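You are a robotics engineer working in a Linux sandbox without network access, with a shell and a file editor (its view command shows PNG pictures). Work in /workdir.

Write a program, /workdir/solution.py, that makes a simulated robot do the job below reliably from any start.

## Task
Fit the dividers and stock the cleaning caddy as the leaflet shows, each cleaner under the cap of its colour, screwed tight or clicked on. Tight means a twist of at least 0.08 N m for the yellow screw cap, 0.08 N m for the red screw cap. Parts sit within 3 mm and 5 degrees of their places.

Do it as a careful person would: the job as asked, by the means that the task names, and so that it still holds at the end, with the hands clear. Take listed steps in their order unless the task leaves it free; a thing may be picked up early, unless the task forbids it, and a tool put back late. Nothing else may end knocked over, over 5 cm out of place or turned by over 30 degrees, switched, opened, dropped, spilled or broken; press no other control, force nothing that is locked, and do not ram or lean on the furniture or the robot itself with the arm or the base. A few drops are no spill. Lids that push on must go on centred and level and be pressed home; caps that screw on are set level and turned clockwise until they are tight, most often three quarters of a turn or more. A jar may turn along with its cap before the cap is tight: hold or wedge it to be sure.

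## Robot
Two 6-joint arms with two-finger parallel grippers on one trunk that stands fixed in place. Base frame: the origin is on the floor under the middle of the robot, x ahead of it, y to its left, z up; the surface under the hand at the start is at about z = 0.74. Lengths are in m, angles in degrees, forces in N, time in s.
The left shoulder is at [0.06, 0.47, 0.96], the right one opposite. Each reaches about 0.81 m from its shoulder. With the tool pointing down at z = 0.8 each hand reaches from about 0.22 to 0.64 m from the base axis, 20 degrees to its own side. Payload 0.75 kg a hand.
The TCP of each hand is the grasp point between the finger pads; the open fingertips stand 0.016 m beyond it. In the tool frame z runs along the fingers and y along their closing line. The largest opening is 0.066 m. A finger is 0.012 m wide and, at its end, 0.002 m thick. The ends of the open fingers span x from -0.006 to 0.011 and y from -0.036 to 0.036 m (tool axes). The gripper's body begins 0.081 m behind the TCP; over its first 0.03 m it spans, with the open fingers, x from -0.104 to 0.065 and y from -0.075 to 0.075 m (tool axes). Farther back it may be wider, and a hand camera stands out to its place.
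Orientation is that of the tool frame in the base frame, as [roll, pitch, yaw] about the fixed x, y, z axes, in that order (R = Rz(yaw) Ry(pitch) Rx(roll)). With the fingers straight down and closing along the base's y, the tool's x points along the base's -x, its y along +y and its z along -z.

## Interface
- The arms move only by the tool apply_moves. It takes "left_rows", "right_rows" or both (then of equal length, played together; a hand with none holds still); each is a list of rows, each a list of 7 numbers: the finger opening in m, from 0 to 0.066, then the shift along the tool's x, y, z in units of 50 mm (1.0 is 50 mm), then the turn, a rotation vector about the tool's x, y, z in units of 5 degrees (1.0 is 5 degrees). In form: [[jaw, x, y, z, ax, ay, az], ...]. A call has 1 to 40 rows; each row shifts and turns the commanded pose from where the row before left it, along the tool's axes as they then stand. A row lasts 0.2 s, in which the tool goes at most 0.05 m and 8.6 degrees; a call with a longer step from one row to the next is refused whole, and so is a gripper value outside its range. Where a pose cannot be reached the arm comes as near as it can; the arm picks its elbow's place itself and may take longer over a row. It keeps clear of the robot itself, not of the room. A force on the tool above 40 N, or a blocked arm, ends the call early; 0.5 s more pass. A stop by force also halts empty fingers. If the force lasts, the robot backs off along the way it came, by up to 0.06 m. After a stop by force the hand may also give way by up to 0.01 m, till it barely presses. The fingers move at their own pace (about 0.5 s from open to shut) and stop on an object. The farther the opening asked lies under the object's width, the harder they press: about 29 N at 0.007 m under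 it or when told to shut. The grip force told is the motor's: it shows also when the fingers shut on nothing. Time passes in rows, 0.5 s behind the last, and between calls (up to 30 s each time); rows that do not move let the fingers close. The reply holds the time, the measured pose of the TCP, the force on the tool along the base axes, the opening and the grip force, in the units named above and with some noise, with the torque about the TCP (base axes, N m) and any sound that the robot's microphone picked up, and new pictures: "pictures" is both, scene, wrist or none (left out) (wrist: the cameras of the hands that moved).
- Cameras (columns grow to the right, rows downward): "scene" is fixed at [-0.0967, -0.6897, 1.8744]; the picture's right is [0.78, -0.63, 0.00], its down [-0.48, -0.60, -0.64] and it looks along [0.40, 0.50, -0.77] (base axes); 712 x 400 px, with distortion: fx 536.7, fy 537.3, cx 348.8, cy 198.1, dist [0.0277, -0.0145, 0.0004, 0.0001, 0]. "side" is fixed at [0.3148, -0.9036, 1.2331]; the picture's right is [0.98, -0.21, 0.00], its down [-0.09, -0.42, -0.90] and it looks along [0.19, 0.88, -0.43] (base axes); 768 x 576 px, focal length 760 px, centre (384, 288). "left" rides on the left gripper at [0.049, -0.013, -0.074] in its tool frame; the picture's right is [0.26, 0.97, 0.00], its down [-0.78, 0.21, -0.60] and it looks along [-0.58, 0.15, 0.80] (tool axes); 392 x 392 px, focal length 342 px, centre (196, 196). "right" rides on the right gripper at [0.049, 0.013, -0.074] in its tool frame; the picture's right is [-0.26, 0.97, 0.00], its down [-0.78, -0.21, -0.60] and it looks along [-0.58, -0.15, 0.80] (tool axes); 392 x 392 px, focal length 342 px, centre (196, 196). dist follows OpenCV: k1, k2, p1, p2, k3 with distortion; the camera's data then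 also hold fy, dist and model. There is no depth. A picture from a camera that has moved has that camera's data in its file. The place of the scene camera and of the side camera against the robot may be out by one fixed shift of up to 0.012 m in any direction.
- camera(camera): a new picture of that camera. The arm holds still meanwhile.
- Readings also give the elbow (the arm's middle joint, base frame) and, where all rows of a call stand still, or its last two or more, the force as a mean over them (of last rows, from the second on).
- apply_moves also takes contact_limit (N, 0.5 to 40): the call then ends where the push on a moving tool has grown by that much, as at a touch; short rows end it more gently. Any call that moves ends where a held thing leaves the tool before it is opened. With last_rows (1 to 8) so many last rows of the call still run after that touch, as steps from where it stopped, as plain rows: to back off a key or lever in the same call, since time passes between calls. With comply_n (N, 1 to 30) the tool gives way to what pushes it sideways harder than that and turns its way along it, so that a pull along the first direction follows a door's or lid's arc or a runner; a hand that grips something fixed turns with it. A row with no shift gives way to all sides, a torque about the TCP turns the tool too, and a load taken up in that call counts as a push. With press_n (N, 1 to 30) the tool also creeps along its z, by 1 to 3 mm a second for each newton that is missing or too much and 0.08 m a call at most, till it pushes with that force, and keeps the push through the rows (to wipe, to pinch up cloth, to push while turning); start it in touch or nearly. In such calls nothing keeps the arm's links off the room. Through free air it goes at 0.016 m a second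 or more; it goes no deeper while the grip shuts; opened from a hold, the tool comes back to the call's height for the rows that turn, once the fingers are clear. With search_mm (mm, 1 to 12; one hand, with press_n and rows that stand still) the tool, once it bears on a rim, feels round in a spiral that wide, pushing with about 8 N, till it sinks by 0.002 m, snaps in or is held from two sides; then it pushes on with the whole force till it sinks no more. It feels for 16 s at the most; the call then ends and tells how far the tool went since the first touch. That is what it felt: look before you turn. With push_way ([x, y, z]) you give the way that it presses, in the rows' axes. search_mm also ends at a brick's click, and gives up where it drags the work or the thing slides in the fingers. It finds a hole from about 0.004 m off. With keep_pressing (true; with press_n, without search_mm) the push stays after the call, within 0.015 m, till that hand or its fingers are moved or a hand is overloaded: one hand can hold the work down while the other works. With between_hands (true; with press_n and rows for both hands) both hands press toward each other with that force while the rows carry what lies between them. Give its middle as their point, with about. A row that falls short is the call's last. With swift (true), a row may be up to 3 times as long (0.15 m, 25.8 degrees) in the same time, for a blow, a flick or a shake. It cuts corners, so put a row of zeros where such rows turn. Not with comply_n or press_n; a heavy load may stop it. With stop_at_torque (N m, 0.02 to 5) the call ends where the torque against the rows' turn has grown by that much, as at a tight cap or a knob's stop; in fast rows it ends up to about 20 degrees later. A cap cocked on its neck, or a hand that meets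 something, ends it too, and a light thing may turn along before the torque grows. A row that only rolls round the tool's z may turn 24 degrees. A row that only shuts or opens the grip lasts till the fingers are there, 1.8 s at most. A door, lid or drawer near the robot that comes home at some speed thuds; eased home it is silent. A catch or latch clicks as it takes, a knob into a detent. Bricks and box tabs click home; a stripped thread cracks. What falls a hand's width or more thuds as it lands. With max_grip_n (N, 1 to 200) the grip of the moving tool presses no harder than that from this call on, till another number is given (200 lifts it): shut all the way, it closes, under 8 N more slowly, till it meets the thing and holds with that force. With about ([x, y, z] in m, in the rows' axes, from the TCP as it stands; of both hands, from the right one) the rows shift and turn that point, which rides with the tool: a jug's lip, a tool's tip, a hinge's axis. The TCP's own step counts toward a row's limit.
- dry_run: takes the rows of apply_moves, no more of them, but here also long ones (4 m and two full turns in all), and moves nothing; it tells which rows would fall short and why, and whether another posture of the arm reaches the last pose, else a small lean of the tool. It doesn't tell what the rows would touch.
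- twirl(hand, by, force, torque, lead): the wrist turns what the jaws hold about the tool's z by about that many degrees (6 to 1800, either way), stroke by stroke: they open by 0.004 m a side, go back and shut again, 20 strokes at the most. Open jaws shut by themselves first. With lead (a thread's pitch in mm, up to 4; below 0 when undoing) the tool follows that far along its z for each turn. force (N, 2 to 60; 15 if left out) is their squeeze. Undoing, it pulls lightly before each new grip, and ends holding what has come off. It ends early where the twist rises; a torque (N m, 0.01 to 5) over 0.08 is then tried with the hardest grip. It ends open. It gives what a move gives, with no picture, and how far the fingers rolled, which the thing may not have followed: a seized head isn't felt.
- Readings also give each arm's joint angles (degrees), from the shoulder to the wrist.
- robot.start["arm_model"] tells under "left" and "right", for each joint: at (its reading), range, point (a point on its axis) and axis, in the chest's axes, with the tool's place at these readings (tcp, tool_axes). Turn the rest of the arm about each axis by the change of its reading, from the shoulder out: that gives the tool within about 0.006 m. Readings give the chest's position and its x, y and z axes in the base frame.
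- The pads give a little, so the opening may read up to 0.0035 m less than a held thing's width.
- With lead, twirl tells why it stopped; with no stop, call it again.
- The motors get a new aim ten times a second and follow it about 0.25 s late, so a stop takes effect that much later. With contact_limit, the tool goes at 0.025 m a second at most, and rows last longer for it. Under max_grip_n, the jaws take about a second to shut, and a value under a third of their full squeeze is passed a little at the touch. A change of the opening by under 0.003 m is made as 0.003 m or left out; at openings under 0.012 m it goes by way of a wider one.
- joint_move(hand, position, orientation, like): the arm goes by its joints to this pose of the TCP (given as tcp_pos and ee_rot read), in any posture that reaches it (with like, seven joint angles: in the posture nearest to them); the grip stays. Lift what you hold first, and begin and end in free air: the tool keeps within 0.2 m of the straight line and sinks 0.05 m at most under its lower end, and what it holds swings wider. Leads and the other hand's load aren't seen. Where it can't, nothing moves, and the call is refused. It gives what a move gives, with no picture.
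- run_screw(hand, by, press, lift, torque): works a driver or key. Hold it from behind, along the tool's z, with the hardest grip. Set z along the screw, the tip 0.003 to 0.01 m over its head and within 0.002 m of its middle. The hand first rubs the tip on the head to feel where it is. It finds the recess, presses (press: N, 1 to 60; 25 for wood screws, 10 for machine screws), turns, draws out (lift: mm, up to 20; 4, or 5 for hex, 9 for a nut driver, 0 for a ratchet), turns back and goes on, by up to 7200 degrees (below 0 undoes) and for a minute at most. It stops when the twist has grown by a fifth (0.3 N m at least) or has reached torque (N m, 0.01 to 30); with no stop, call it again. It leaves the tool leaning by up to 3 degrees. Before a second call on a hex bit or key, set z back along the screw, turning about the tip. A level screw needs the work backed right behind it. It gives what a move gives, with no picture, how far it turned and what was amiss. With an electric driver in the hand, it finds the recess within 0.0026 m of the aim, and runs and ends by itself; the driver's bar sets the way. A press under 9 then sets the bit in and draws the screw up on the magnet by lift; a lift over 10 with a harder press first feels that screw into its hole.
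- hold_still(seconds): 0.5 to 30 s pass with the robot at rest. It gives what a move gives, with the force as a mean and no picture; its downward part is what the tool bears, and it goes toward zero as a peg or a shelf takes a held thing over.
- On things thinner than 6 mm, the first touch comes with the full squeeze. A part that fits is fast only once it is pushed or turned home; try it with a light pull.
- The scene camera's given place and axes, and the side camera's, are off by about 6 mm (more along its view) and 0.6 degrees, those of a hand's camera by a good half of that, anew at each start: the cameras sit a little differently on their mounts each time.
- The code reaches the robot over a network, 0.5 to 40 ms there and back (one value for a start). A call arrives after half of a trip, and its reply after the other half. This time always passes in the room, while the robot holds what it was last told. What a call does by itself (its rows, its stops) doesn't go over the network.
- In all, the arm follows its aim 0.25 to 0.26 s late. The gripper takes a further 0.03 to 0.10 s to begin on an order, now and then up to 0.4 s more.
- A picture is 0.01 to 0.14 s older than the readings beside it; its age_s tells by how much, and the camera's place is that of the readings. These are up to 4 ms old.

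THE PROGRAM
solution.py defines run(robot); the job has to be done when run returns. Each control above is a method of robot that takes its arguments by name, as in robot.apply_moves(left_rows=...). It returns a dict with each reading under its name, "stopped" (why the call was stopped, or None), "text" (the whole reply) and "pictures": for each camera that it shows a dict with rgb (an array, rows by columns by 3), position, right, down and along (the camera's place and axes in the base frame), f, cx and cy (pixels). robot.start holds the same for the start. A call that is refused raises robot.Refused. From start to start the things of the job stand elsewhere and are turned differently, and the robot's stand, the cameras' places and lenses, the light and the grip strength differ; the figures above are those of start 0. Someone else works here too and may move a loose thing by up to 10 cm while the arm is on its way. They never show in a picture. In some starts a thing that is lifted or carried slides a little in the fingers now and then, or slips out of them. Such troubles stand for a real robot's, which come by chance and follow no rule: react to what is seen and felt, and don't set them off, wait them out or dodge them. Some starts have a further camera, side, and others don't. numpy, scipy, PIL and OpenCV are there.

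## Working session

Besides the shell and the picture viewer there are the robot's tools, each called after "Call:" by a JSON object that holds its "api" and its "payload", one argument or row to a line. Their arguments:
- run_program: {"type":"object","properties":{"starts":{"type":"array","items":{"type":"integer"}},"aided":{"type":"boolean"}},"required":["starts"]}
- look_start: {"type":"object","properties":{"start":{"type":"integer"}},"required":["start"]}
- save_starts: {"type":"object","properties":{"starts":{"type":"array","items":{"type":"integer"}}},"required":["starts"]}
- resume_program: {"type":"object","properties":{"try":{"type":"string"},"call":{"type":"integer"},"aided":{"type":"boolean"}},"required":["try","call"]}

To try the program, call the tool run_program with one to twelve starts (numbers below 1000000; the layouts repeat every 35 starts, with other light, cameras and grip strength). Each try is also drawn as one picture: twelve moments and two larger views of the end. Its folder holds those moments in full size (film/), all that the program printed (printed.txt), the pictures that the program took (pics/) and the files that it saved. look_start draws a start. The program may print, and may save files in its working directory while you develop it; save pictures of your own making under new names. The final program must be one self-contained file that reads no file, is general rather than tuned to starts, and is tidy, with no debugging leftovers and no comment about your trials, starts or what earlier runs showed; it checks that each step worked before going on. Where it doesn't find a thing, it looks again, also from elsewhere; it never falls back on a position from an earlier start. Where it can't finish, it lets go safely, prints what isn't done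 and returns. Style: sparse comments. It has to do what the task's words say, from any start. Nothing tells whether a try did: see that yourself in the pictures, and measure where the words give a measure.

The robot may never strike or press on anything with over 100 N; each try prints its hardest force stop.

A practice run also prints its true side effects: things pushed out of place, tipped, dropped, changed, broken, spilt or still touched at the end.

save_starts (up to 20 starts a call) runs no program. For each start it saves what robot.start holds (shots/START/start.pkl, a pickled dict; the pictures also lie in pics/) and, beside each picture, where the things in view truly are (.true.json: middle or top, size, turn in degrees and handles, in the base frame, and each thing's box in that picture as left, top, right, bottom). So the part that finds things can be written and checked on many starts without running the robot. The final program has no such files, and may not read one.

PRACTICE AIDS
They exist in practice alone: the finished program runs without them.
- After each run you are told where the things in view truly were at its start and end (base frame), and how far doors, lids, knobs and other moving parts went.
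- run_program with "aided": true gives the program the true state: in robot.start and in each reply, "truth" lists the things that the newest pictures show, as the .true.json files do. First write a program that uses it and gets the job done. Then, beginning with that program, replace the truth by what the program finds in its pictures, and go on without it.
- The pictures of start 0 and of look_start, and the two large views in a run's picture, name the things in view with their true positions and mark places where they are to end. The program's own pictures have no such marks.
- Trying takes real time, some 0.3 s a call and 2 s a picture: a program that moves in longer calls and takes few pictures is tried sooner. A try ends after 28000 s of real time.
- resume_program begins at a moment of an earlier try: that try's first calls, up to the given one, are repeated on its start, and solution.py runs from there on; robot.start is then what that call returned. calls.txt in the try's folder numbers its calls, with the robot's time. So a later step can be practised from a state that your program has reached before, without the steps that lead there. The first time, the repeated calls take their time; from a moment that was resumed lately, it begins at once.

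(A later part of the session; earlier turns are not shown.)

```bash
cd /workdir && cat src/a_geom.py src/b_things.py src/c_pic.py
```

```text
from collections import namedtuple
from functools import lru_cache
from itertools import product

import cv2
import numpy as np
from scipy.linalg import block_diag
from scipy.spatial import ConvexHull
from scipy.spatial.transform import Rotation

MM = 0.001
DEG = np.pi / 180
UP = np.array([0.0, 0.0, 1.0])
TABLE = 0.74


def rot(v):
    return cv2.Rodrigues(np.asarray(v, float))[0]


def rotvec(R):
    return Rotation.from_matrix(R).as_rotvec()


def frame(p=(0, 0, 0), R=None):
    T = np.eye(4)
    T[:3, 3] = p
    if R is not None:
        T[:3, :3] = R
    return T


def standing(x, y, z, yaw=0.0):
    return frame((x, y, z), rot(UP * yaw))


def inv(T):
    return frame(-T[:3, :3].T @ T[:3, 3], T[:3, :3].T)


def carry(T, X):
    return np.asarray(X) @ T[:3, :3].T + T[:3, 3]


def nudge(T, d):
    """Shift a pose by d[:3] and turn it about its own origin by d[3:], both in the outer frame."""
    return frame(T[:3, 3] + d[:3], rot(d[3:]) @ T[:3, :3])


def gap(A, B):
    return np.r_[B[:3, 3] - A[:3, 3], rotvec(B[:3, :3] @ A[:3, :3].T)]


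def heading(T):
    return np.arctan2(T[1, 0] - T[0, 1], T[0, 0] + T[1, 1])


def tilt(T):
    return np.arccos(np.clip(abs(T[2, 2]), 0, 1))


def wrap(a, period=2 * np.pi):
    return (a + period / 2) % period - period / 2


def norm(v):
    return float(np.linalg.norm(v))


def ramp(x, lo, hi):
    return np.clip((x - lo) / (hi - lo), 0, 1)


def spread(side, height, lean, yaw):
    """Standard deviations of a pose, from mm and degrees."""
    return np.array([side * MM, side * MM, height * MM, lean * DEG, lean * DEG, yaw * DEG])


def skew(v):
    return np.array([[0, -v[2], v[1]], [v[2], 0, -v[0]], [-v[1], v[0], 0]])


class Solid:
    """A convex piece of a thing: its corners in mm, its paint, and whether its outline is measured."""

    def __init__(self, corners, paint, traced=True):
        self.verts = np.asarray(corners, float) * MM
        self.paint, self.traced = paint, traced
        planes = ConvexHull(self.verts).equations
        self.planes = planes[np.unique(planes.round(6), axis=0, return_index=True)[1]]
        self.centre = (self.verts.min(0) + self.verts.max(0)) / 2
        self.radius = np.linalg.norm(self.verts - self.centre, axis=1).max()

    def distance(self, points):
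        return (points @ self.planes[:, :3].T + self.planes[:, 3]).max(1).min()

    def hit(self, origin, rays):
        t = np.full(len(rays), np.inf)
        to = self.centre - origin
        near = np.flatnonzero(to @ to - (rays @ to) ** 2 < self.radius ** 2)
        if len(near):
            slope = rays[near] @ self.planes[:, :3].T
            slope[slope == 0] = 1e-12
            cross = -(self.planes[:, :3] @ origin + self.planes[:, 3]) / slope
            enter = np.where(slope < 0, cross, -np.inf).max(1)
            leave = np.where(slope > 0, cross, np.inf).min(1)
            ok = (enter < leave) & (enter > 0)
            t[near[ok]] = enter[ok]
        return t


def block(xs, ys, zs):
    return [(x, y, z) for x in xs for y in ys for z in zs]


def lathe(*rings):
    a = np.arange(40) * np.pi / 20
    return np.vstack([np.c_[r * np.cos(a), r * np.sin(a), np.full(40, z)] for r, z in rings])


def rounded(half, radius, z):
    a = np.concatenate([(k + np.linspace(0, 1, 4)) * np.pi / 2 for k in range(4)])
    side = np.repeat([(1, 1), (-1, 1), (-1, -1), (1, -1)], 4, axis=0)
    return np.c_[side * (np.asarray(half) - radius) + radius * np.c_[np.cos(a), np.sin(a)], np.full(16, z)]
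def caddy_shape():
    solids = [Solid(block((-102, 102), (-67, 67), (0, 4)), "white", traced=False),
              Solid(block((-44, 44), (-69.2, -68.9), (15.5, 48.4)), "teal")]
    for s in (1, -1):
        solids += [Solid(block((-104.2, 104.2), (s * 66.3, s * 68.9), (0, 62.3)), "white"),
                   Solid(block((s * 101.6, s * 104.2), (-68.9, 68.9), (0, 62.3)), "white"),
                   Solid(block((s * 104.2, s * 116.4), (-39.4, 39.4), (58.5, 62)), "white"),
                   Solid(block((s * 96, s * 102), (-4.5, 4.5), (4, 57)), "white", traced=False)]
        solids += [Solid(block((x - 4.5, x + 4.5), (s * 60.7, s * 67), (4, 57)), "white", traced=False) for x in (-34.5, 34.5)]
    return solids


def long_shape():
    teeth = ((-100.8, -36.8), (-32.2, 32.2), (36.8, 100.8))
    return [Solid(block((-100.8, 100.8), (-1.5, 1.5), (0, 27.5)), "teal")] + [
        Solid(block(xs, (-1.5, 1.5), (26, 55.9)), "teal") for xs in teeth]


def short_shape():
    return [Solid(block((-65.4, 65.4), (-1.5, 1.5), (28.3, 55.9)), "teal")] + [
        Solid(block((s * 2.3, s * 65.4), (-1.5, 1.5), (0, 30)), "teal") for s in (1, -1)]


def rack_shape(clips):
    return [Solid(solid.verts / MM + (0, y, 0), "teal") for divider, y in clips.items() for solid in divider.solids]


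def bottle_shape(colour):
    body = [rounded(24.6, 2.2, 0), rounded(26.6, 4.2, 2), rounded(26.6, 4.2, 83.8), rounded(23, 1, 87.4)]
    return [Solid(np.vstack(body), colour), Solid(lathe((25, 87.4), (11.7, 101)), colour),
            Solid(lathe((11.7, 101), (11.7, 110.6)), colour), Solid(lathe((10.7, 110.6), (10.7, 110.8)), "metal")]


def can_shape(colour):
    return [Solid(lathe((24.7, 0), (24.7, 101.4), (23.7, 102.4)), colour),
            Solid(lathe((21.2, 102.4), (10.9, 115.4)), "metal"), Solid(lathe((5.2, 115.4), (5.2, 125)), "metal")]


def shaker_shape(colour):
    return [Solid(lathe((26.7, 0), (26.7, 84.1), (25.7, 85.1)), colour),
            Solid(lathe((23.3, 85.1), (23.3, 94), (22.3, 95)), "metal")]


def cap_shape(colour, radius, height):
    return [Solid(lathe((radius, 0), (radius, height - 0.6), (radius - 0.6, height)), colour)]


@lru_cache(maxsize=None)
def finger_shapes(jaw, traced):
    y = jaw / MM / 2
    tips = [Solid(block((-1.35, 8.28), (s * y, s * (y + 2.63)), (14.9,))
                  + block((-22.7, 20.5), (s * (y + 5.8), s * (y + 28.1)), (-45,)), "dark", traced) for s in (1, -1)]
    return tips + [Solid(block((-25, 25), (s * (y + 5), s * (y + 36)), (-45, -66)), "dark", False) for s in (1, -1)]


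GRIPPER = [Solid(block(*spans), "dark", False) for spans in (
    ((-25, 25), (-75, 75), (-115, -78)), ((25, 68), (-25, 25), (-102, -80)),
    ((-115, -25), (-22, 22), (-160, -100)), ((-30, 30), (-35, 35), (-230, -115)))]
ROBOT_STAND = Solid(block((-300, 190), (-700, 700), (600, 823)), "dark", False)
KEEP_OUT = Solid(block((-300, 190), (-700, 700), (600, 845)), "dark", False)

# the leaflet's plan, seen from the label: colour, kind, column and row, in the order of its steps
STOCK = (("yellow", "bottle", -1, 1), ("blue", "can", 0, 1), ("orange", "can", 1, 1),
         ("green", "shaker", -1, -1), ("purple", "shaker", 0, -1), ("red", "bottle", 1, -1))
CELL = (69 * MM, 34 * MM)
CADDY_FLOOR = 4 * MM
CADDY_RIM = 62 * MM
TRAY = 4 * MM
CLIPS = (-40, 0, 40)
CLEANER_SHAPES = {"bottle": bottle_shape, "can": can_shape, "shaker": shaker_shape}
CAP_SIZES = {"bottle": (17.5, 19.0), "can": (24.9, 31.8), "shaker": (27.4, 14.9)}
# how high a cap's foot stands on its cleaner when it is laid on, and when it is fast
CAP_RESTS = {"bottle": 104 * MM, "can": 101 * MM, "shaker": 87.3 * MM}
CAP_SEATS = {"bottle": 98.3 * MM, "can": 100 * MM, "shaker": 86.3 * MM}
# the range of hue in degrees, and the saturation from which a paint counts
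HUES = {"red": (-11, 15, 0.33), "orange": (14, 40, 0.38), "yellow": (36, 68, 0.36), "green": (72, 145, 0.3),
        "teal": (167, 197, 0.34), "blue": (196, 236, 0.28), "purple": (243, 301, 0.26)}
TABLE_TINT = (-0.19, -0.06)  # the logarithms of its red and its blue over its green
OPPONENT = np.array([[0.23, 0.23, 0.23], [0.707, -0.707, 0.0], [0.408, 0.408, -0.816]], np.float32)


def white_balance(pictures):
    """The gains that give the table, the commonest green in these pictures, its own colour."""
    pixels = np.vstack([cv2.GaussianBlur(data["rgb"].astype(np.float32), (0, 0), 1.5)[::3, ::3].reshape(-1, 3) for data in pictures])
    pixels = pixels[(pixels.max(1) < 235) & (pixels.min(1) > 45)]
    tints = np.log(pixels[:, ::2] / pixels[:, 1:2])
    tints = tints[np.abs(tints.mean(1) + 0.135) < 0.065]
    counts, reds, blues = np.histogram2d(*tints.T, bins=60, range=[(-0.45, 0.15), (-0.3, 0.3)])
    red, blue = np.unravel_index(cv2.GaussianBlur(counts, (0, 0), 1.5).argmax(), counts.shape)
    return np.exp(np.clip([TABLE_TINT[0] - reds[red], 0, TABLE_TINT[1] - blues[blue]], -0.15, 0.15)).astype(np.float32)


class Picture:
    def __init__(self, data, gains=np.ones(3, np.float32)):
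        self.rgb = data["rgb"]
        self.size = np.array(self.rgb.shape[1::-1])
        self.focal = np.array([data["f"], data.get("fy", data["f"])])
        self.middle = np.array([data["cx"], data["cy"]]) - 0.5
        self.dist = np.asarray(data.get("dist", np.zeros(5)), float)
        axes = np.linalg.svd(np.c_[data["right"], data["down"], data["along"]])
        self.given = frame(data["position"], axes[0] @ axes[2])
        raw = cv2.GaussianBlur(self.rgb.astype(np.float32), (0, 0), 0.7)
        glare = ramp(raw.min(2), 190, 235)
        self.colour, img = raw @ OPPONENT.T, raw * (gains + glare[..., None] * (1 - gains))
        hue, sat, val = cv2.split(cv2.cvtColor(img / 255, cv2.COLOR_RGB2HSV))
        self.paint = {}
        for name, (low, high, least) in HUES.items():
            off, width = wrap(hue - (low + high) / 2, 360), (high - low) / 2
            if name == "orange":  # where red is clipped, orange drifts toward yellow
                off = np.where(off > 0, off * ramp(raw[..., 0], 262, 238), off)
            self.paint[name] = (ramp(np.abs(off), width + 3.5, width - 3.5) * ramp(sat, least - 0.1, least + 0.1)
                                * ramp(sat * val, 0.03, 0.09))
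        sheen = 0.48 * ramp(np.abs(hue - 184), 16, 9) * ramp(sat, 0.12, 0.24) * ramp(val, 0.2, 0.3)
        self.paint["teal"] = np.maximum(self.paint["teal"], sheen)
        warmth = img[..., 0] / (img[..., 1] + 1)
        self.paint["white"] = ramp(warmth, 0.8, 1.0) * ramp(sat, 0.3, 0.2) * ramp(val, 0.12, 0.3)
        self.paint["metal"] = self.paint["white"] * 0.6
        self.paint["none"] = glare
        self.paint["dark"] = ramp(val, 0.55, 0.15) * ramp(sat * val, 0.16, 0.08)

    def project(self, Q):
        xy = Q[:, :2] / Q[:, 2:]
        if self.dist.any():
            k1, k2, p1, p2, k3 = self.dist
            x, y = xy.T
            r = np.minimum(x * x + y * y, 1.5)
            s = 1 + r * (k1 + r * (k2 + r * k3))
            xy = np.c_[x * s + 2 * p1 * x * y + p2 * (r + 2 * x * x), y * s + p1 * (r + 2 * y * y) + 2 * p2 * x * y]
        return xy * self.focal + self.middle

    def flow(self, Q, centre):
        """How the points' pixels move with a shift of their thing and a turn about its centre."""
        shift = np.zeros((len(Q), 2, 3))
        shift[:, 0, 0], shift[:, 1, 1], shift[:, :, 2] = 1, 1, -Q[:, :2] / Q[:, 2:]
        shift *= self.focal[:, None] / Q[:, 2, None, None]
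        return np.concatenate([shift, np.cross((Q - centre)[:, None], shift)], axis=2)

    def rays(self, uv):
        xy = (np.asarray(uv, float).reshape(-1, 2) - self.middle) / self.focal
        if self.dist.any():
            xy = cv2.undistortPoints(xy[:, None], np.eye(3), self.dist)[:, 0]
        d = np.c_[xy, np.ones(len(xy))]
        return d / np.linalg.norm(d, axis=1, keepdims=True)

    def inside(self, uv, margin=3):
        return ((uv > margin) & (uv < self.size - 1 - margin)).all(-1)


def sample(img, uv):
    shape = uv.shape[:-1]
    flat = uv.reshape(-1, uv.shape[-2], 2).astype(np.float32)
    out = cv2.remap(img, flat, None, cv2.INTER_LINEAR, borderMode=cv2.BORDER_REPLICATE)
    return out.reshape(shape + img.shape[2:])


def cast(pieces, rays):
    """The nearest piece along each camera ray (-1 for none); pieces are (name, solid, pose in the camera)."""
    depth, which = np.full(len(rays), np.inf), np.full(len(rays), -1)
    last = None
    for k, (name, solid, T) in enumerate(pieces):
        if T is not last:
            origin, local, last = inv(T)[:3, 3], rays @ T[:3, :3], T
        t = solid.hit(origin, local)
        closer = t < depth
        depth[closer], which[closer] = t[closer], k
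    return which, depth


class Outline:
    """Points on the visible borders of one thing, as a camera should see them."""

    def __init__(self, pic, thing, T, others):
        pieces = [(thing.name, solid, T) for solid in thing.solids] + others
        rims = [self.rim(pic, solid, T, k) for k, solid in enumerate(thing.solids) if solid.traced]
        rim = np.vstack(rims)
        self.X, self.normal, self.owner = rim[:, :3], rim[:, 3:5], rim[:, 5].astype(int)
        self.follow(pic, T)
        self.keep(pic.inside(self.uv))
        if not len(self.uv):
            return
        paints = np.array([p[1].paint for p in pieces] + ["none"])
        own = np.arange(len(pieces) + 1) < len(thing.solids)
        probes = pic.rays(self.uv + np.array([-0.7, 0.7, 3.0, -3.0])[:, None, None] * self.normal)
        distance = np.linalg.norm(self.Q, axis=1)
        which, depth = cast(pieces, np.vstack([probes, self.Q / distance[:, None]]))
        within, beside, beyond, deeper = which.reshape(5, -1)[:4]
        self.inner, self.outer = paints[self.owner], paints[beside]
        self.keep(own[within] & (paints[within] == self.inner) & (self.outer != self.inner) & (self.outer != "dark")
                  & (distance < depth[-len(distance):] + 1.5 * MM) & (paints[beyond] == self.outer)
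                  & ((paints[deeper] != "dark") | (self.inner == "dark")))

    @staticmethod
    def rim(pic, solid, T, owner):
        Q = carry(T, solid.verts)
        if Q[:, 2].min() < 0.008:
            return np.zeros((0, 6))
        uv = pic.project(Q)
        a = cv2.convexHull(uv.astype(np.float32), returnPoints=False)[:, 0]
        b = np.roll(a, -1)
        side = uv[b] - uv[a]
        length = np.linalg.norm(side, axis=1) + 1e-9
        ends = np.cumsum(length)
        s = np.arange(2, min(ends[-1], 6000), 4)
        e = np.searchsorted(ends, s)
        f = 1 - (ends[e] - s) / length[e]
        f = (f / Q[b[e], 2] / (f / Q[b[e], 2] + (1 - f) / Q[a[e], 2]))[:, None]
        normal = side[e, ::-1] * [1, -1] / length[e, None]
        normal *= np.sign(((uv[a[e]] - uv.mean(0)) * normal).sum(1))[:, None]
        return np.c_[solid.verts[a[e]] * (1 - f) + solid.verts[b[e]] * f, normal, np.full(len(s), owner)]

    def keep(self, mask):
        for key, value in list(vars(self).items()):
            setattr(self, key, value[mask])

    def follow(self, pic, T):
        self.Q = carry(T, self.X)
        self.uv = pic.project(self.Q)
        self.flow = pic.flow(self.Q, T[:3, 3])

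    def contrast(self, pic, inside, outside, rows=slice(None)):
        """How well the paints at these pairs of places suit the borders; one row for each point."""
        total = np.zeros(inside.shape[:2], np.float32)
        for names, sign in ((self.inner[rows], 1), (self.outer[rows], -1)):
            for name in set(names):
                at = names == name
                step = sign * (sample(pic.paint[name], inside[at]) - sample(pic.paint[name], outside[at]))
                faint = name in ("white", "metal") and sign < 0
                total[at] += 0.6 * np.maximum(step, 0) if name == "none" else 0.3 * step if faint else step
        return np.clip(total, 0, 1) * pic.inside(inside, 0) * pic.inside(outside, 0)

    def align(self, pic, S):
        """A rough change of pose, drawn from the covariance S, that lays the outline on the paint."""
        rows = slice(None, None, 1 + len(self.uv) // 90)
        flow, uv, normal = self.flow[rows], self.uv[rows, None], self.normal[rows, None]
        rng, root = np.random.default_rng(0), np.linalg.cholesky(S)
        mean, scatter = np.zeros(6), 1.4 * np.eye(6)
        for _ in range(5):
            draws = mean + np.vstack([np.zeros(6), rng.normal(size=(500, 6))]) @ scatter.T
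            moved = (flow @ root @ draws.T).transpose(0, 2, 1)
            reach = np.clip(0.5 * moved.std(1).mean(), 2, 8)
            at = uv + moved
            score = sum(self.contrast(pic, at - d * normal, at + d * normal, rows).mean(0) for d in (reach, reach / 2))
            best = draws[np.argsort(0.006 * (draws ** 2).sum(1) - score)[:25]]
            mean = best.mean(0)
            scatter = np.linalg.cholesky(np.cov(best.T) + 0.12 * scatter @ scatter.T)
        return root @ best[:5].mean(0)

    def search(self, pic, reach):
        """The two likeliest borders on each normal: their offsets in pixels and their weights."""
        line = self.uv[:, None] + np.arange(-reach - 3, reach + 4)[:, None] * self.normal[:, None]
        along = self.normal[:, None, ::-1] * [1, -1]
        colour = sum(sample(pic.colour, line + k * along) for k in (-1.2, 0, 1.2)) / 3
        slope = np.linalg.norm(colour[:, 3:-1] - colour[:, 1:-3], axis=2) / 2
        n = line.shape[1]
        step = sum(self.contrast(pic, line[:, 3 - k:n - 3 - k], line[:, 3 + k:n - 3 + k]) for k in (2, 3)) / 2
        left, mid, right = slope[:, :-2], slope[:, 1:-1], slope[:, 2:]
        score = ((mid >= left) & (mid > right)) * ramp(step, 0.05, 0.6) * mid / (mid + 4) * ramp(mid, 1.0, 2.5)
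        offset = np.arange(-reach, reach + 1) + 0.5 * (left - right) / np.minimum(left - 2 * mid + right, -1e-6)
        best = np.argsort(-score, axis=1)[:, :2]
        return np.take_along_axis(offset, best, 1), np.take_along_axis(score, best, 1)


Fit = namedtuple("Fit", "step information share points")


def trace(pic, thing, start, S, others, within=None):
    """Fit a thing's outline from the pose start, known to the covariance S; within limits its shift in pixels."""
    outline = Outline(pic, thing, start, others)
    if len(outline.uv) < 14:
        return None
    T, search = start, S
    if within:
        flow = outline.flow.mean(0)
        search = S - S @ flow.T @ np.linalg.solve(flow @ S @ flow.T + within ** 2 * np.eye(2), flow @ S)
    if np.einsum("nij,jk,nik->n", outline.flow, search, outline.flow).mean() > 2.5 ** 2:
        T = nudge(start, outline.align(pic, search))
        outline = Outline(pic, thing, T, others)
    # the seventh unknown is how far blur swells the outline
    prior = block_diag(np.linalg.inv(S), 1 / 0.35 ** 2)
    for reach, width in ((7, 3.0), (5, 1.6), (3, 0.9), (3, 0.7)):
        if width == 0.9 and norm(gap(start, T) * [1, 1, 1, 0.1, 0.1, 0.1]) > 2 * MM:
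            outline = Outline(pic, thing, T, others)
        n = len(outline.uv)
        if n < 14:
            return None
        offsets, scores = outline.search(pic, reach)
        J = np.c_[np.einsum("ni,nij->nj", outline.normal, outline.flow), np.ones(n)]
        so_far, step = np.r_[gap(start, T), 0], np.zeros(7)
        variance = (0.5 * width) ** 2 * max(1, n / 30)
        for _ in range(4):
            miss = offsets - (J @ step)[:, None]
            weights = scores / (1 + (miss / width) ** 2) ** 2
            pick = np.arange(n), weights.argmax(1)
            H = J.T @ (J * weights[pick][:, None]) / variance
            step = np.linalg.solve(H + prior, J.T @ (weights * offsets)[pick] / variance - prior @ so_far)
        T = nudge(T, step[:6])
        outline.follow(pic, T)
    good = ((np.abs(miss) < 1.1) & (scores > 0.08)).any(1)
    plain = (outline.inner != "metal") & (np.abs(outline.X[:, 2] - thing.label[0]) >= thing.label[1])
    information = H[:6, :6] - np.outer(H[:6, 6], H[6, :6]) / (H[6, 6] + prior[6, 6])
    return Fit(gap(start, T), information, good.sum() / max((good | plain).sum(), 0.4 * n), n)
```

```bash
cd /workdir && cat src/d_belief.py src/e_arm.py
```

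```text
SLIP = np.array([4 * MM, 0.7 * MM, 6 * MM, 1.5 * DEG, 6 * DEG, 1.5 * DEG])


def lever(R, p):
    """Maps a shift, and a turn about p, both in the axes R, to a twist about the base origin."""
    return np.block([[R, skew(p) @ R], [np.zeros((3, 3)), R]])


class Belief:
    """A Kalman filter over the errors of both arms, of their cameras and of every thing's pose."""

    def __init__(self):
        self.P, self.members = np.zeros((0, 0)), []

    def enrol(self, member, sigmas):
        first = len(self.P)
        self.P = block_diag(self.P, np.diag(sigmas ** 2))
        self.members.append(member)
        return np.arange(first, len(self.P))

    def fade(self, slots, keep, sigmas):
        self.P[slots] *= keep
        self.P[:, slots] *= keep
        self.P[slots, slots] += sigmas ** 2

    def between(self, camera, node):
        """The node's pose in the camera, how the errors bear on it, and its covariance."""
        C, T = camera.where(), node.where()
        G = np.linalg.solve(lever(C[:3, :3], T[:3, 3]), node.jacobian() - camera.jacobian())
        return inv(C) @ T, G, G @ self.P @ G.T + np.diag(spread(0.1, 0.1, 0.05, 0.05) ** 2)

    def fuse(self, G, S, fit):
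        PG, H = self.P @ G.T, fit.information
        change = PG @ np.linalg.solve(S, fit.step)
        self.P -= PG @ np.linalg.solve(np.eye(6) + H @ S, H) @ PG.T
        self.P = (self.P + self.P.T) / 2
        for member in self.members:
            member.correct(change[member.slots])


class Node:
    """An estimated pose, held in the frame of the hand or thing that carries it."""

    label = (0, 0)

    def __init__(self, belief, name, solids=(), pose=None, parent=None, sigmas=np.zeros(6)):
        self.belief, self.name, self.solids, self.pose, self.parent = belief, name, solids, pose, parent
        self.slots = belief.enrol(self, sigmas)

    def where(self):
        return self.pose if self.parent is None else self.parent.where() @ self.pose

    def jacobian(self):
        J = np.zeros((6, len(self.belief.P))) if self.parent is None else self.parent.jacobian()
        axes = np.eye(3) if self.parent is None else self.parent.where()[:3, :3]
        J[:, self.slots] += lever(axes, self.where()[:3, 3])
        return J

    def correct(self, change):
        if self.pose is not None:
            self.pose = nudge(self.pose, change)

    def loosen(self, sigmas):
        self.belief.fade(self.slots, 1, sigmas)

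    def slide(self, share):
        """Allow for a held thing's slip: it shifts between the pads and swings about the line through them."""
        B = np.linalg.inv(lever(np.eye(3), self.pose[:3, 3])) * SLIP * share
        self.belief.P[np.ix_(self.slots, self.slots)] += B @ B.T

    def put(self, pose, sigmas, parent=None):
        self.pose, self.parent = pose, parent
        self.belief.fade(self.slots, 0, sigmas)

    def hand_to(self, parent):
        T, J, P = self.where(), self.jacobian(), self.belief.P
        if parent is None:
            M = np.linalg.solve(lever(np.eye(3), T[:3, 3]), J)
        else:
            M = np.linalg.solve(lever(parent.where()[:3, :3], T[:3, 3]), J - parent.jacobian())
            T = inv(parent.where()) @ T
        P[self.slots] = M @ P
        P[:, self.slots] = P @ M.T
        self.pose, self.parent = T, parent


class Thing(Node):
    def __init__(self, belief, name, kind, paint, solids):
        super().__init__(belief, name, solids)
        self.kind, self.paint, self.seat, self.origin = kind, paint, None, None
        self.fast = self.doubted = False
        corners = np.vstack([solid.verts for solid in solids])
        self.half, self.height = corners.max(0)[:2], corners[:, 2].max()
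        if kind in ("can", "shaker"):
            self.label = 0.4 * self.height, 0.27 * self.height
        self.middle = UP * self.height / 2
        self.radius = np.linalg.norm(corners - self.middle, axis=1).max()

    def rides_on(self, carrier):
        return self.parent is carrier or isinstance(self.parent, Thing) and self.parent.rides_on(carrier)

    def centre(self):
        return carry(self.where(), self.middle)

    def top(self):
        return carry(self.where(), UP * self.height)
UPPER, FORE, HAND, CROOK = 0.3, 0.3, 0.1997, 0.06
LOWEST = np.array([-170, -60, 27, -150, 14, -168]) * DEG
HIGHEST = np.array([170, 66, 150, 150, 120, 168]) * DEG
FRICTION = np.array([0.15, 0.9, 0.6, 0.2, 0.3, 0.15]) * DEG
LEVERS = np.array([0.55, 0.55, 0.4, 0.25, 0.25, 0.25])
STIFFNESS = np.array([43, 265, 227, 10.4, 37, 10.4])
ARM_ERRORS = np.r_[np.array([1.5, 1.5, 1.5, 3, 3, 3]) * DEG, spread(4, 4, 0.5, 0.5)]
WOBBLE = spread(1.35, 1.35, 0.27, 0.27)
MOUNT_ERRORS = spread(3, 3, 0.4, 0.4)


def about(axis, angle):
    return rot(np.eye(3)[axis] * angle)


def pointing(yaw, lean=0.0, roll=0.0):
    """Tool axes, fingers down: lean swings them toward yaw, about their closing line; roll swings them leftward."""
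    return about(2, yaw) @ about(0, roll) @ about(1, -lean) @ np.diag([-1.0, 1, -1])


class Arm:
    """One arm: its kinematics, the errors of its readings, and the aim that its motors hold."""

    def __init__(self, belief, name, start):
        self.belief, self.name, self.side = belief, name, 1 if name == "right" else -1
        self.shoulder = np.round(np.add(start["chest position"], start["arm_model"][name]["point"][1]), 3)
        self.errors, self.sag = np.zeros(18), np.zeros(6)
        self.slots = belief.enrol(self, np.r_[ARM_ERRORS, WOBBLE])
        self.read, self.held, self.gripped = self.reading(start), None, 0.0
        self.sense(start)
        self.aim, self.jaw = self.read, self.width
        self.mount = inv(self.read) @ Picture(start["pictures"][name]).given
        self.gains = white_balance([start["pictures"][name]])
        self.camera = Node(belief, name + " camera", pose=self.mount, parent=self, sigmas=MOUNT_ERRORS)
        self.fingers = Node(belief, name + " fingers", pose=np.eye(4), parent=self)

    def reading(self, reply):
        turn = Rotation.from_euler("xyz", reply[self.name + "_ee_rot"], degrees=True)
        return frame(reply[self.name + "_tcp_pos"], turn.as_matrix())

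    def sense(self, reply):
        self.q = np.radians(reply[self.name + "_joint angles"])[[0, 1, 3, 4, 5, 6]]
        self.width, self.force = reply[self.name + "_grip_width"], np.array(reply[self.name + "_contact_force"])
        self.stands_at(self.reading(reply))

    def stands_at(self, read):
        keep = self.likeness(read)
        self.errors[12:] *= keep
        self.belief.fade(self.slots[12:], keep, WOBBLE * np.sqrt(1 - keep ** 2) * (1.4 if self.held else 1))
        self.belief.fade(self.slots[:6], 1, np.full(6, 0.03 * DEG) * np.sqrt(1 - keep ** 2))
        q = self.solve(read)
        self.read, self.q = read, self.q if q is None else q

    def took(self, pic):
        self.stands_at(pic.given @ inv(self.mount))

    def likeness(self, T):
        d = gap(self.read, T)
        return np.exp(-(norm(d[:3]) + 0.2 * norm(d[3:])) / 0.25)

    def chain(self, q):
        """The tool's pose, and a point and the axis of each joint."""
        s = self.side
        waist = about(2, s * q[0])
        upper = waist @ about(1, q[1])
        fore = upper @ about(1, q[2] - np.pi / 2)
        rolled = fore @ about(0, s * q[3])
        hand = rolled @ about(1, q[4]) @ about(0, s * q[5])
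        elbow = self.shoulder + upper @ (CROOK, 0, UPPER)
        wrist = elbow + FORE * fore[:, 0]
        points = np.array([self.shoulder, self.shoulder, elbow, wrist, wrist, wrist])
        axes = np.array([s * UP, waist[:, 1], waist[:, 1], s * fore[:, 0], rolled[:, 1], s * hand[:, 0]])
        return frame(wrist + HAND * hand[:, 0], hand @ about(1, np.pi / 2)), points, axes

    def solve(self, T):
        w = T[:3, 3] - HAND * T[:3, 2] - self.shoulder
        d, upper, crook = norm(w), np.hypot(CROOK, UPPER), np.arctan2(CROOK, UPPER)
        if not 0.1 < d < upper + FORE:
            return None
        waist = np.arctan2(w[1], w[0])
        shoulder = np.arccos(w[2] / d) - np.arccos((upper ** 2 + d * d - FORE ** 2) / (2 * upper * d)) - crook
        elbow = np.pi - np.arccos((upper ** 2 + FORE ** 2 - d * d) / (2 * upper * FORE)) + crook
        M = (about(2, waist) @ about(1, shoulder + elbow - np.pi / 2)).T @ T[:3, :3] @ about(1, -np.pi / 2)
        return np.array([self.side * waist, shoulder, elbow, self.side * np.arctan2(M[1, 0], -M[2, 0]),
                         np.arccos(np.clip(M[0, 0], -1, 1)), self.side * np.arctan2(M[0, 1], M[0, 2])])

    def stand(self):
        return nudge(frame(self.shoulder), self.errors[6:12]) @ frame(-self.shoulder)

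    def reached(self, q):
        return nudge(self.stand() @ self.chain(q + self.errors[:6])[0], self.errors[12:])

    def where(self):
        return self.reached(self.q)

    def joints(self, T, margin=0.0):
        """The joint readings at which the tool truly is at T, or None if that is out of range."""
        q = self.solve(inv(self.stand()) @ nudge(T, -self.errors[12:] * self.likeness(T)))
        if q is None:
            return None
        q = q - self.errors[:6]
        return q if (q > LOWEST + margin).all() and (q < HIGHEST - margin / 2).all() else None

    def jacobian(self):
        T, points, axes = self.chain(self.q + self.errors[:6])
        J = np.zeros((6, len(self.belief.P)))
        J[:, self.slots] = np.hstack([np.vstack([np.cross(points, axes).T, axes.T]),
                                      lever(np.eye(3), self.shoulder), lever(np.eye(3), T[:3, 3])])
        return J

    def correct(self, change):
        self.errors += change

    def rest(self, q):
        """The middle of the band, about their aim, in which friction lets the joints come to rest."""
        T, points, _ = self.chain(q)
        out = np.hypot(*(points[3] - self.shoulder)[:2])
        return np.array([0, 1.15 * out, -0.27, 0, 0.17, 0]) * DEG + self.sag

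    def rows(self, path):
        """Rows that lead the joints along a path; the aim runs ahead of them by their friction."""
        rows, last, self.way = [], self.q, np.zeros(6)
        for q in path:
            self.way = np.clip(self.way + (q - last) / (0.1 * DEG), -1, 1)
            aim = self.chain(np.maximum(q - self.rest(q) + self.way * FRICTION, LOWEST - 3 * DEG))[0]
            step = inv(self.aim) @ aim
            shift, turn = step[:3, 3], rotvec(step[:3, :3])
            parts = int(max(norm(shift) / 0.048, norm(turn) / (8.3 * DEG))) + 1
            for k in range(parts):
                rows.append([self.jaw, *(rot(-turn * k / parts) @ shift / parts / 0.05), *(turn / parts / (5 * DEG))])
            self.aim, last = aim, q
        return rows

    def give(self, q, point, force):
        """How far each joint's aim has to lead for a point of the tool to push with this force."""
        T, points, axes = self.chain(q)
        return np.cross(axes, carry(T, point) - points) @ force / STIFFNESS

    def learn(self, before):
        """Follow the band's middle from where the joints came to rest after a free move."""
        aimed = self.solve(self.aim)
        if aimed is not None:
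            off = wrap(self.q - aimed) - self.rest(self.q)
            moved = (self.q - before) * np.sign(self.way) > 0.15 * DEG
            beyond = off - np.clip(off, -FRICTION - 0.1 * DEG, FRICTION + 0.1 * DEG)
            change = np.where(moved, 0.3 * (off + np.sign(self.way) * FRICTION - beyond), 0) + beyond
            self.sag = np.clip(self.sag + change, -FRICTION - 0.4 * DEG, FRICTION + 0.4 * DEG)
```

```bash
cd /workdir && cat src/f_scene.py
```

```text
GOOD_FIT, CLEAR_FIT = 0.42, 0.6
PLAINNESS = {"screw cap": 0, "push cap": 0, "bottle": 1, "caddy": 2, "can": 3, "shaker": 3, "divider": 4}
DEBUG = False  # dbg


class Scene:
    """The things of the job, and what the hands' cameras tell about them."""

    def __init__(self, start):
        belief = self.belief = Belief()
        self.left, self.right = Arm(belief, "left", start), Arm(belief, "right", start)
        self.arms = (self.left, self.right)
        self.caddy = Thing(belief, "caddy", "caddy", "white", caddy_shape())
        self.dividers = [Thing(belief, "long divider", "divider", "teal", long_shape())] + [
            Thing(belief, f"short divider {k}", "divider", "teal", short_shape()) for k in (1, 2)]
        self.cleaners = [Thing(belief, f"{colour} {kind}", kind, colour, CLEANER_SHAPES[kind](colour))
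                         for colour, kind, _, _ in STOCK]
        self.caps = [Thing(belief, f"{colour} cap", "screw cap" if kind == "bottle" else "push cap", colour,
                           cap_shape(colour, *CAP_SIZES[kind])) for colour, kind, _, _ in STOCK]
        self.rack = Thing(belief, "rack", "rack", "teal", rack_shape(dict(zip(self.dividers, CLIPS))))
        self.things = [self.caddy] + self.dividers + self.cleaners + self.caps

    def known(self):
        return [thing for thing in self.things if thing.pose is not None]

    def cap_on(self, thing):
        return next((cap for cap in self.caps if cap.parent is thing), None)

    @staticmethod
    def loose(things):
        return [thing for thing in things if thing.parent is None]

    def pieces(self, C, without=None, toward=None):
        """The solids that a camera at C may see; with toward, only those in line with that thing."""
        back = inv(C)
        pieces = [("stand", ROBOT_STAND, back)]
        for thing in self.known():
            T = back @ thing.where()
            if thing is not without and (toward is None or self.in_line(C[:3, 3], thing, toward)):
                pieces += [(thing.name, solid, T) for solid in thing.solids]
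        for arm in self.arms:
            T = back @ arm.where()
            if arm.fingers is not without:
                own = norm(C[:3, 3] - arm.camera.where()[:3, 3]) < MM
                solids = finger_shapes(round(arm.width, 4), False) + ([] if own else GRIPPER)
                pieces += [(arm.name, solid, T) for solid in solids]
        return pieces

    @staticmethod
    def in_line(eye, a, b):
        u, v = a.centre() - eye, b.centre() - eye
        apart = np.arccos(np.clip(u @ v / norm(u) / norm(v), -1, 1))
        return apart < np.arcsin(min(1, a.radius / norm(u))) + np.arcsin(min(1, b.radius / norm(v))) + 0.1

    def fit(self, arm, pic, node, within=None):
        T, G, S = self.belief.between(arm.camera, node)
        others = self.pieces(arm.camera.where(), node, node if isinstance(node, Thing) else None)
        return G, S, trace(pic, node, T, S, others, within)

    def fit_fingers(self, arm, pic):
        arm.fingers.solids = finger_shapes(round(arm.width, 4), True)
        return self.fit(arm, pic, arm.fingers)

    def in_view(self, arm, pic, thing):
        Q = carry(inv(arm.camera.where()), thing.centre())
        margin = thing.radius / max(Q[2], 0.05) * pic.focal[0] * 0.7
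        return Q[2] > 0.03 and norm(Q) < 0.65 and pic.inside(pic.project(Q[None]), -margin)[0]

    def observe(self, arm, pic, things, focus):
        """Refine the things' poses from a picture, the plainest first; returns the share found of each outline."""
        shares, eye = {}, arm.camera.where()[:3, 3]
        queue = [thing for thing in things if thing.pose is not None and self.in_view(arm, pic, thing)]
        queue.sort(key=lambda thing: (PLAINNESS[thing.kind], norm(thing.centre() - eye)))
        for last in (False, True):
            waiting, queue = queue, []
            for thing in waiting:
                G, S, fit = self.fit(arm, pic, thing)
                if fit is None:
                    continue
                if fit.share < CLEAR_FIT:
                    if not last:
                        queue.append(thing)
                        continue
                    if fit.points < 30 or (thing.fast and thing in self.dividers) or self.hidden(arm, pic, thing):
                        continue
                    if thing in [self.cap_on(sought) or sought for sought in focus]:
                        G, S, fit = self.refit(arm, pic, thing, fit) or (G, S, fit)
                if fit.share > GOOD_FIT:
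                    self.belief.fuse(G, S, fit._replace(information=fit.information * ramp(fit.share, 0.35, 0.8)))
                shares[thing], thing.doubted = fit.share, fit.share < (GOOD_FIT if thing.doubted else 0.15)
        return shares

    def hidden(self, arm, pic, thing):
        return (thing is not self.caddy and not thing.rides_on(arm)
                and self.filled(arm.camera.where(), pic, thing, thing.where())[0] < 0.25)

    def refit(self, arm, pic, thing, poor):
        """A clearly better fit on the idea that the thing has been pushed, or has slid in the fingers."""
        saved, moved = self.belief.P.copy(), thing.parent if thing.fast else thing
        if moved.parent in self.arms:
            moved.slide(1)
        else:
            moved.loosen(spread(3, 3, 4, 0) if moved.parent in self.cleaners else spread(6, 1, 3 if moved.kind == "divider" else 0.5, 4))
        G, S, fit = self.fit(arm, pic, thing)
        if fit and fit.share > max(CLEAR_FIT, poor.share + 0.25) and fit.points > 0.6 * poor.points:
            print('   refit',thing.name,'%.2f -> %.2f'%(poor.share,fit.share),fit.step/U)  # dbg
            return G, S, fit
        self.belief.P = saved

    @staticmethod
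    def on_level(C, pic, uv, z):
        rays = pic.rays(uv) @ C[:3, :3].T
        return C[:3, 3] + rays * ((z - C[2, 3]) / np.minimum(rays[:, 2], -0.05))[:, None]

    @staticmethod
    def silhouette(C, pic, thing, pose, paint, grow=0):
        mask, T = np.zeros(pic.rgb.shape[:2], np.uint8), inv(C) @ pose
        for solid in thing.solids:
            Q = carry(T, solid.verts)
            if solid.paint == paint and Q[:, 2].min() > 0.01:
                cv2.fillConvexPoly(mask, cv2.convexHull(np.rint(pic.project(Q)).astype(np.int32)), 1)
        return cv2.dilate(mask, np.ones((2 * grow + 1,) * 2, np.uint8)) > 0

    def unclaimed(self, C, pic, thing):
        """Where the picture has the thing's paint and no other known thing accounts for it."""
        mask = pic.paint[thing.paint] > 0.5
        for other in self.known():
            if other is not thing and any(solid.paint == thing.paint for solid in other.solids):
                mask &= ~self.silhouette(C, pic, other, other.where(), thing.paint, 3)
        return mask

    def blob_guesses(self, C, pic, thing):
        mask, foot, guesses = self.unclaimed(C, pic, thing), TABLE + TRAY, []
        count, labels, stats, _ = cv2.connectedComponentsWithStats(mask.astype(np.uint8), connectivity=4)
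        for k in 1 + np.flatnonzero(stats[1:, cv2.CC_STAT_AREA] > 120):
            blob, options = np.argwhere(labels == k)[:, ::-1], []
            for level in (0.15, 0.3, 0.45, 0.6, 0.75) if thing in self.cleaners else (0.55,):
                points = self.on_level(C, pic, blob, foot + level * thing.height)[:, :2]
                centre, yaw = points.mean(0), 0.0
                if thing.kind == "divider":
                    along = np.linalg.eigh(np.cov(points.T))[1][:, 1]
                    ends = np.percentile((points - centre) @ along, [1, 99])
                    slant = thing.height * abs((centre - C[:2, 3]) @ along) / (C[2, 3] - foot - level * thing.height)
                    if not 0.55 < np.ptp(ends) / (2 * thing.half[0] + slant) < 1.2:
                        continue
                    centre, yaw = centre + along * ends.mean(), np.arctan2(along[1], along[0])
                if 0.15 < centre[0] < (0.77 if thing.kind == "divider" else 0.72) and abs(centre[1]) < 0.65:
                    shape = self.silhouette(C, pic, thing, standing(*centre, foot, yaw), thing.paint)
                    covered = (shape & mask).sum()
                    if covered > (0.07 if thing in self.cleaners else 0.15) * shape.sum() and len(blob) < 1.8 * shape.sum():
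                        options.append((covered - 0.2 * shape.sum(), centre, yaw))
            if options:
                _, centre, yaw = max(options, key=lambda option: option[0])
                guesses += [(standing(*centre, foot, yaw + turn * DEG), blob)
                            for turn in ((0, 30, -30) if thing.kind == "bottle" else (0,))]
        return guesses

    def rack_guesses(self, C, pic):
        """Slide the rack's shape, at many headings, over each large patch of its paint."""
        mask, foot, peaks = self.unclaimed(C, pic, self.rack), TABLE + TRAY, []
        vote = (np.where(mask, 1, -1) * (1 - pic.paint["dark"])).astype(np.float32)
        vote = cv2.copyMakeBorder(cv2.resize(vote, None, fx=0.5, fy=0.5, interpolation=cv2.INTER_AREA), *[24] * 4, 0)
        _, _, stats, middles = cv2.connectedComponentsWithStats(mask.astype(np.uint8))
        yaws = np.arange(0, 360, 12) * DEG if self.rack.pose is None else heading(self.rack.pose) + np.arange(-36, 37, 12) * DEG
        for uv in middles[1:][stats[1:, cv2.CC_STAT_AREA] > 700]:
            for yaw in yaws:
                at = uv
                for _ in range(2):
                    pose = standing(*self.on_level(C, pic, at, foot + 0.03)[0, :2], foot, yaw)
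                    shape = self.silhouette(C, pic, self.rack, pose, "teal")[::2, ::2].astype(np.float32)
                    _, score, _, shift = cv2.minMaxLoc(cv2.matchTemplate(vote, shape, cv2.TM_CCORR))
                    at = at + 2 * (np.array(shift) - 24)
                peaks.append((score, standing(*self.on_level(C, pic, at, foot + 0.03)[0, :2], foot, yaw)))
        peaks.sort(key=lambda peak: -peak[0])
        return [(T, np.argwhere(mask & self.silhouette(C, pic, self.rack, T, "teal", 20))[:, ::-1])
                for score, T in peaks[:3] if score > 300]

    def caddy_guesses(self, C, pic):
        """Slide the rim's shape, at many headings, over a map of all that is not table."""
        pitch, corner = 4 * MM, np.array([0.05, -0.6])
        cells = np.stack(np.meshgrid(np.arange(190), np.arange(300), indexing="ij"), -1)
        Q = carry(inv(C), np.dstack([corner + cells * pitch, np.full(cells.shape[:2], TABLE + CADDY_RIM)]))
        uv = pic.project(np.maximum(Q, (-9, -9, 0.01)).reshape(-1, 3)).reshape(cells.shape)
        solid = pic.paint["white"]
        if any(thing.parent is self.caddy for thing in self.known()):
            solid = np.max([solid] + [pic.paint[name] for name in HUES], axis=0)
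        seen = pic.inside(uv) * (1 - sample(pic.paint["dark"], uv))
        top = (seen * (sample(solid, uv) - 0.5)).astype(np.float32)
        offsets = np.stack(np.meshgrid(*[np.arange(-38, 39) * pitch] * 2, indexing="ij"), -1)
        peaks, last = [], 0 if self.caddy.pose is None else heading(self.caddy.where())
        for yaw in last + np.radians(np.arange(-90, 90, 10)):
            out = (np.abs(offsets @ about(2, yaw)[:2, :2]) - (0.105, 0.069)).max(-1)
            inner, ring = out < 0, (out > 0.008) & (out < 0.032)
            score = cv2.filter2D(top, -1, inner / inner.sum() - ring / ring.sum(), borderType=cv2.BORDER_CONSTANT)
            score[int((0.68 - corner[0]) / pitch):] = -1
            cell = np.unravel_index(score.argmax(), score.shape)
            peaks.append((score.max(), standing(*(corner + np.array(cell) * pitch), TABLE, yaw)))
        peaks.sort(key=lambda peak: -peak[0])
        return [(T, None) for score, T in peaks[:4] if score > 0.3]

    def filled(self, C, pic, thing, pose):
        """How much of the thing shows at this pose, and the share of that which has its paint; labels are left out."""
        T = inv(C) @ pose
        corners = pic.project(np.maximum(np.vstack([carry(T, solid.verts) for solid in thing.solids]), (-9, -9, 0.02)))
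        uv = np.stack(np.meshgrid(*np.linspace(corners.min(0), corners.max(0), 30).T), -1).reshape(-1, 2)
        rays = pic.rays(uv)
        which, depth = cast([(thing.name, solid, T) for solid in thing.solids], rays)
        uv, rays, depth, which = (a[which >= 0] for a in (uv, rays, depth, which))
        shown = pic.inside(uv, 0) & (cast(self.pieces(C, thing, thing), rays)[1] > depth)
        plain = shown & (np.array([solid.paint for solid in thing.solids])[which] == thing.paint)
        if thing in self.cleaners:
            plain &= carry(inv(T), rays * depth[:, None])[:, 2] > 0.68 * thing.height
        if plain.sum() < 5:
            return shown.sum() / max(len(shown), 1), 0.0
        return shown.mean(), (sample(pic.paint[thing.paint], uv[None, plain]) > (0.5 if thing is self.caddy else 0.2)).mean()

    def find(self, arm, pic, thing):
        """Search a picture for a thing, wherever it may stand."""
        C, best = arm.camera.where(), None
        before, saved = (thing.pose, thing.parent), self.belief.P.copy()
        sigmas = {"caddy": spread(50, 0.2, 0.1, 8), "divider": spread(50, 1, 0.7, 8), "rack": spread(50, 0.5, 0.2, 6),
                  "bottle": spread(50, 1.5, 0.2, 12)}.get(thing.kind, spread(50, 2, 0.2, 0.5))
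        guesses = (self.caddy_guesses(C, pic) if thing is self.caddy else self.rack_guesses(C, pic) if thing is self.rack
                   else self.blob_guesses(C, pic, thing))
        for T, blob in guesses:
            thing.put(T, sigmas)
            G, S, fit = self.fit(arm, pic, thing, within=12)
            if fit is None or fit.points < (100 if thing in (self.caddy, self.rack) else 25):
                continue
            thing.pose = C @ nudge(inv(C) @ T, fit.step)
            shown, fill = self.filled(C, pic, thing, thing.pose)
            merit = fit.share * ramp(shown, 0.45, 0.65) * (ramp(fill, 0.7, 0.9) if thing in self.caps else ramp(fill, 0.55, 0.8))
            if blob is not None:
                merit *= self.silhouette(C, pic, thing, thing.pose, thing.paint, 2)[blob[:, 1], blob[:, 0]].mean() ** 2
            if DEBUG: print('      ',thing.name,thing.pose[:3,3],'share %.2f n %d shown %.2f fill %.2f merit %.2f'%(fit.share,fit.points,shown,fill,merit),self.crowded(thing))  # dbg
            if merit > (best[0] if best else 0.42) and not self.crowded(thing):
                best = merit, T, G, S, fit
        if best is None:
            (thing.pose, thing.parent), self.belief.P = before, saved
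            return False
        thing.put(best[1], sigmas)
        self.belief.fuse(*best[2:])
        thing.doubted = False
        return True

    def crowded(self, thing):
        """Whether this pose would put the thing and another loose one in the same place."""
        for other in self.known():
            if other is not thing and other.parent is None and not other.doubted:
                for a, b in ((thing, other), (other, thing)):
                    if (np.abs(carry(inv(a.where()), b.centre())[:2]) < a.half + 0.3 * b.half.min()).all():
                        return True
        return False

    def label_side(self, arm, pic):
        """+1 if the picture shows the label where the caddy's pose has it, -1 if opposite, 0 if it cannot tell."""
        C, T = arm.camera.where(), self.caddy.where()
        for side in (1, -1):
            patch = carry(T, MM * np.array(block(np.arange(-38, 39, 4), (-69.5 * side,), np.arange(20, 45, 4))))
            sight = C[:3, 3] - patch.mean(0)
            if -side * T[:3, 1] @ sight < 0.17 * norm(sight):
                continue
            Q = carry(inv(C), patch)
            distance = np.linalg.norm(Q, axis=1)
            uv = pic.project(Q)
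            shown = pic.inside(uv) & (cast(self.pieces(C), Q / distance[:, None])[1] > distance - 3 * MM)
            if shown.mean() > 0.35:
                teal, white = (sample(pic.paint[name], uv[None, shown]).mean() for name in ("teal", "white"))
                return side if teal > 0.25 else -side if teal < 0.04 and white > 0.5 else 0
        return 0
```

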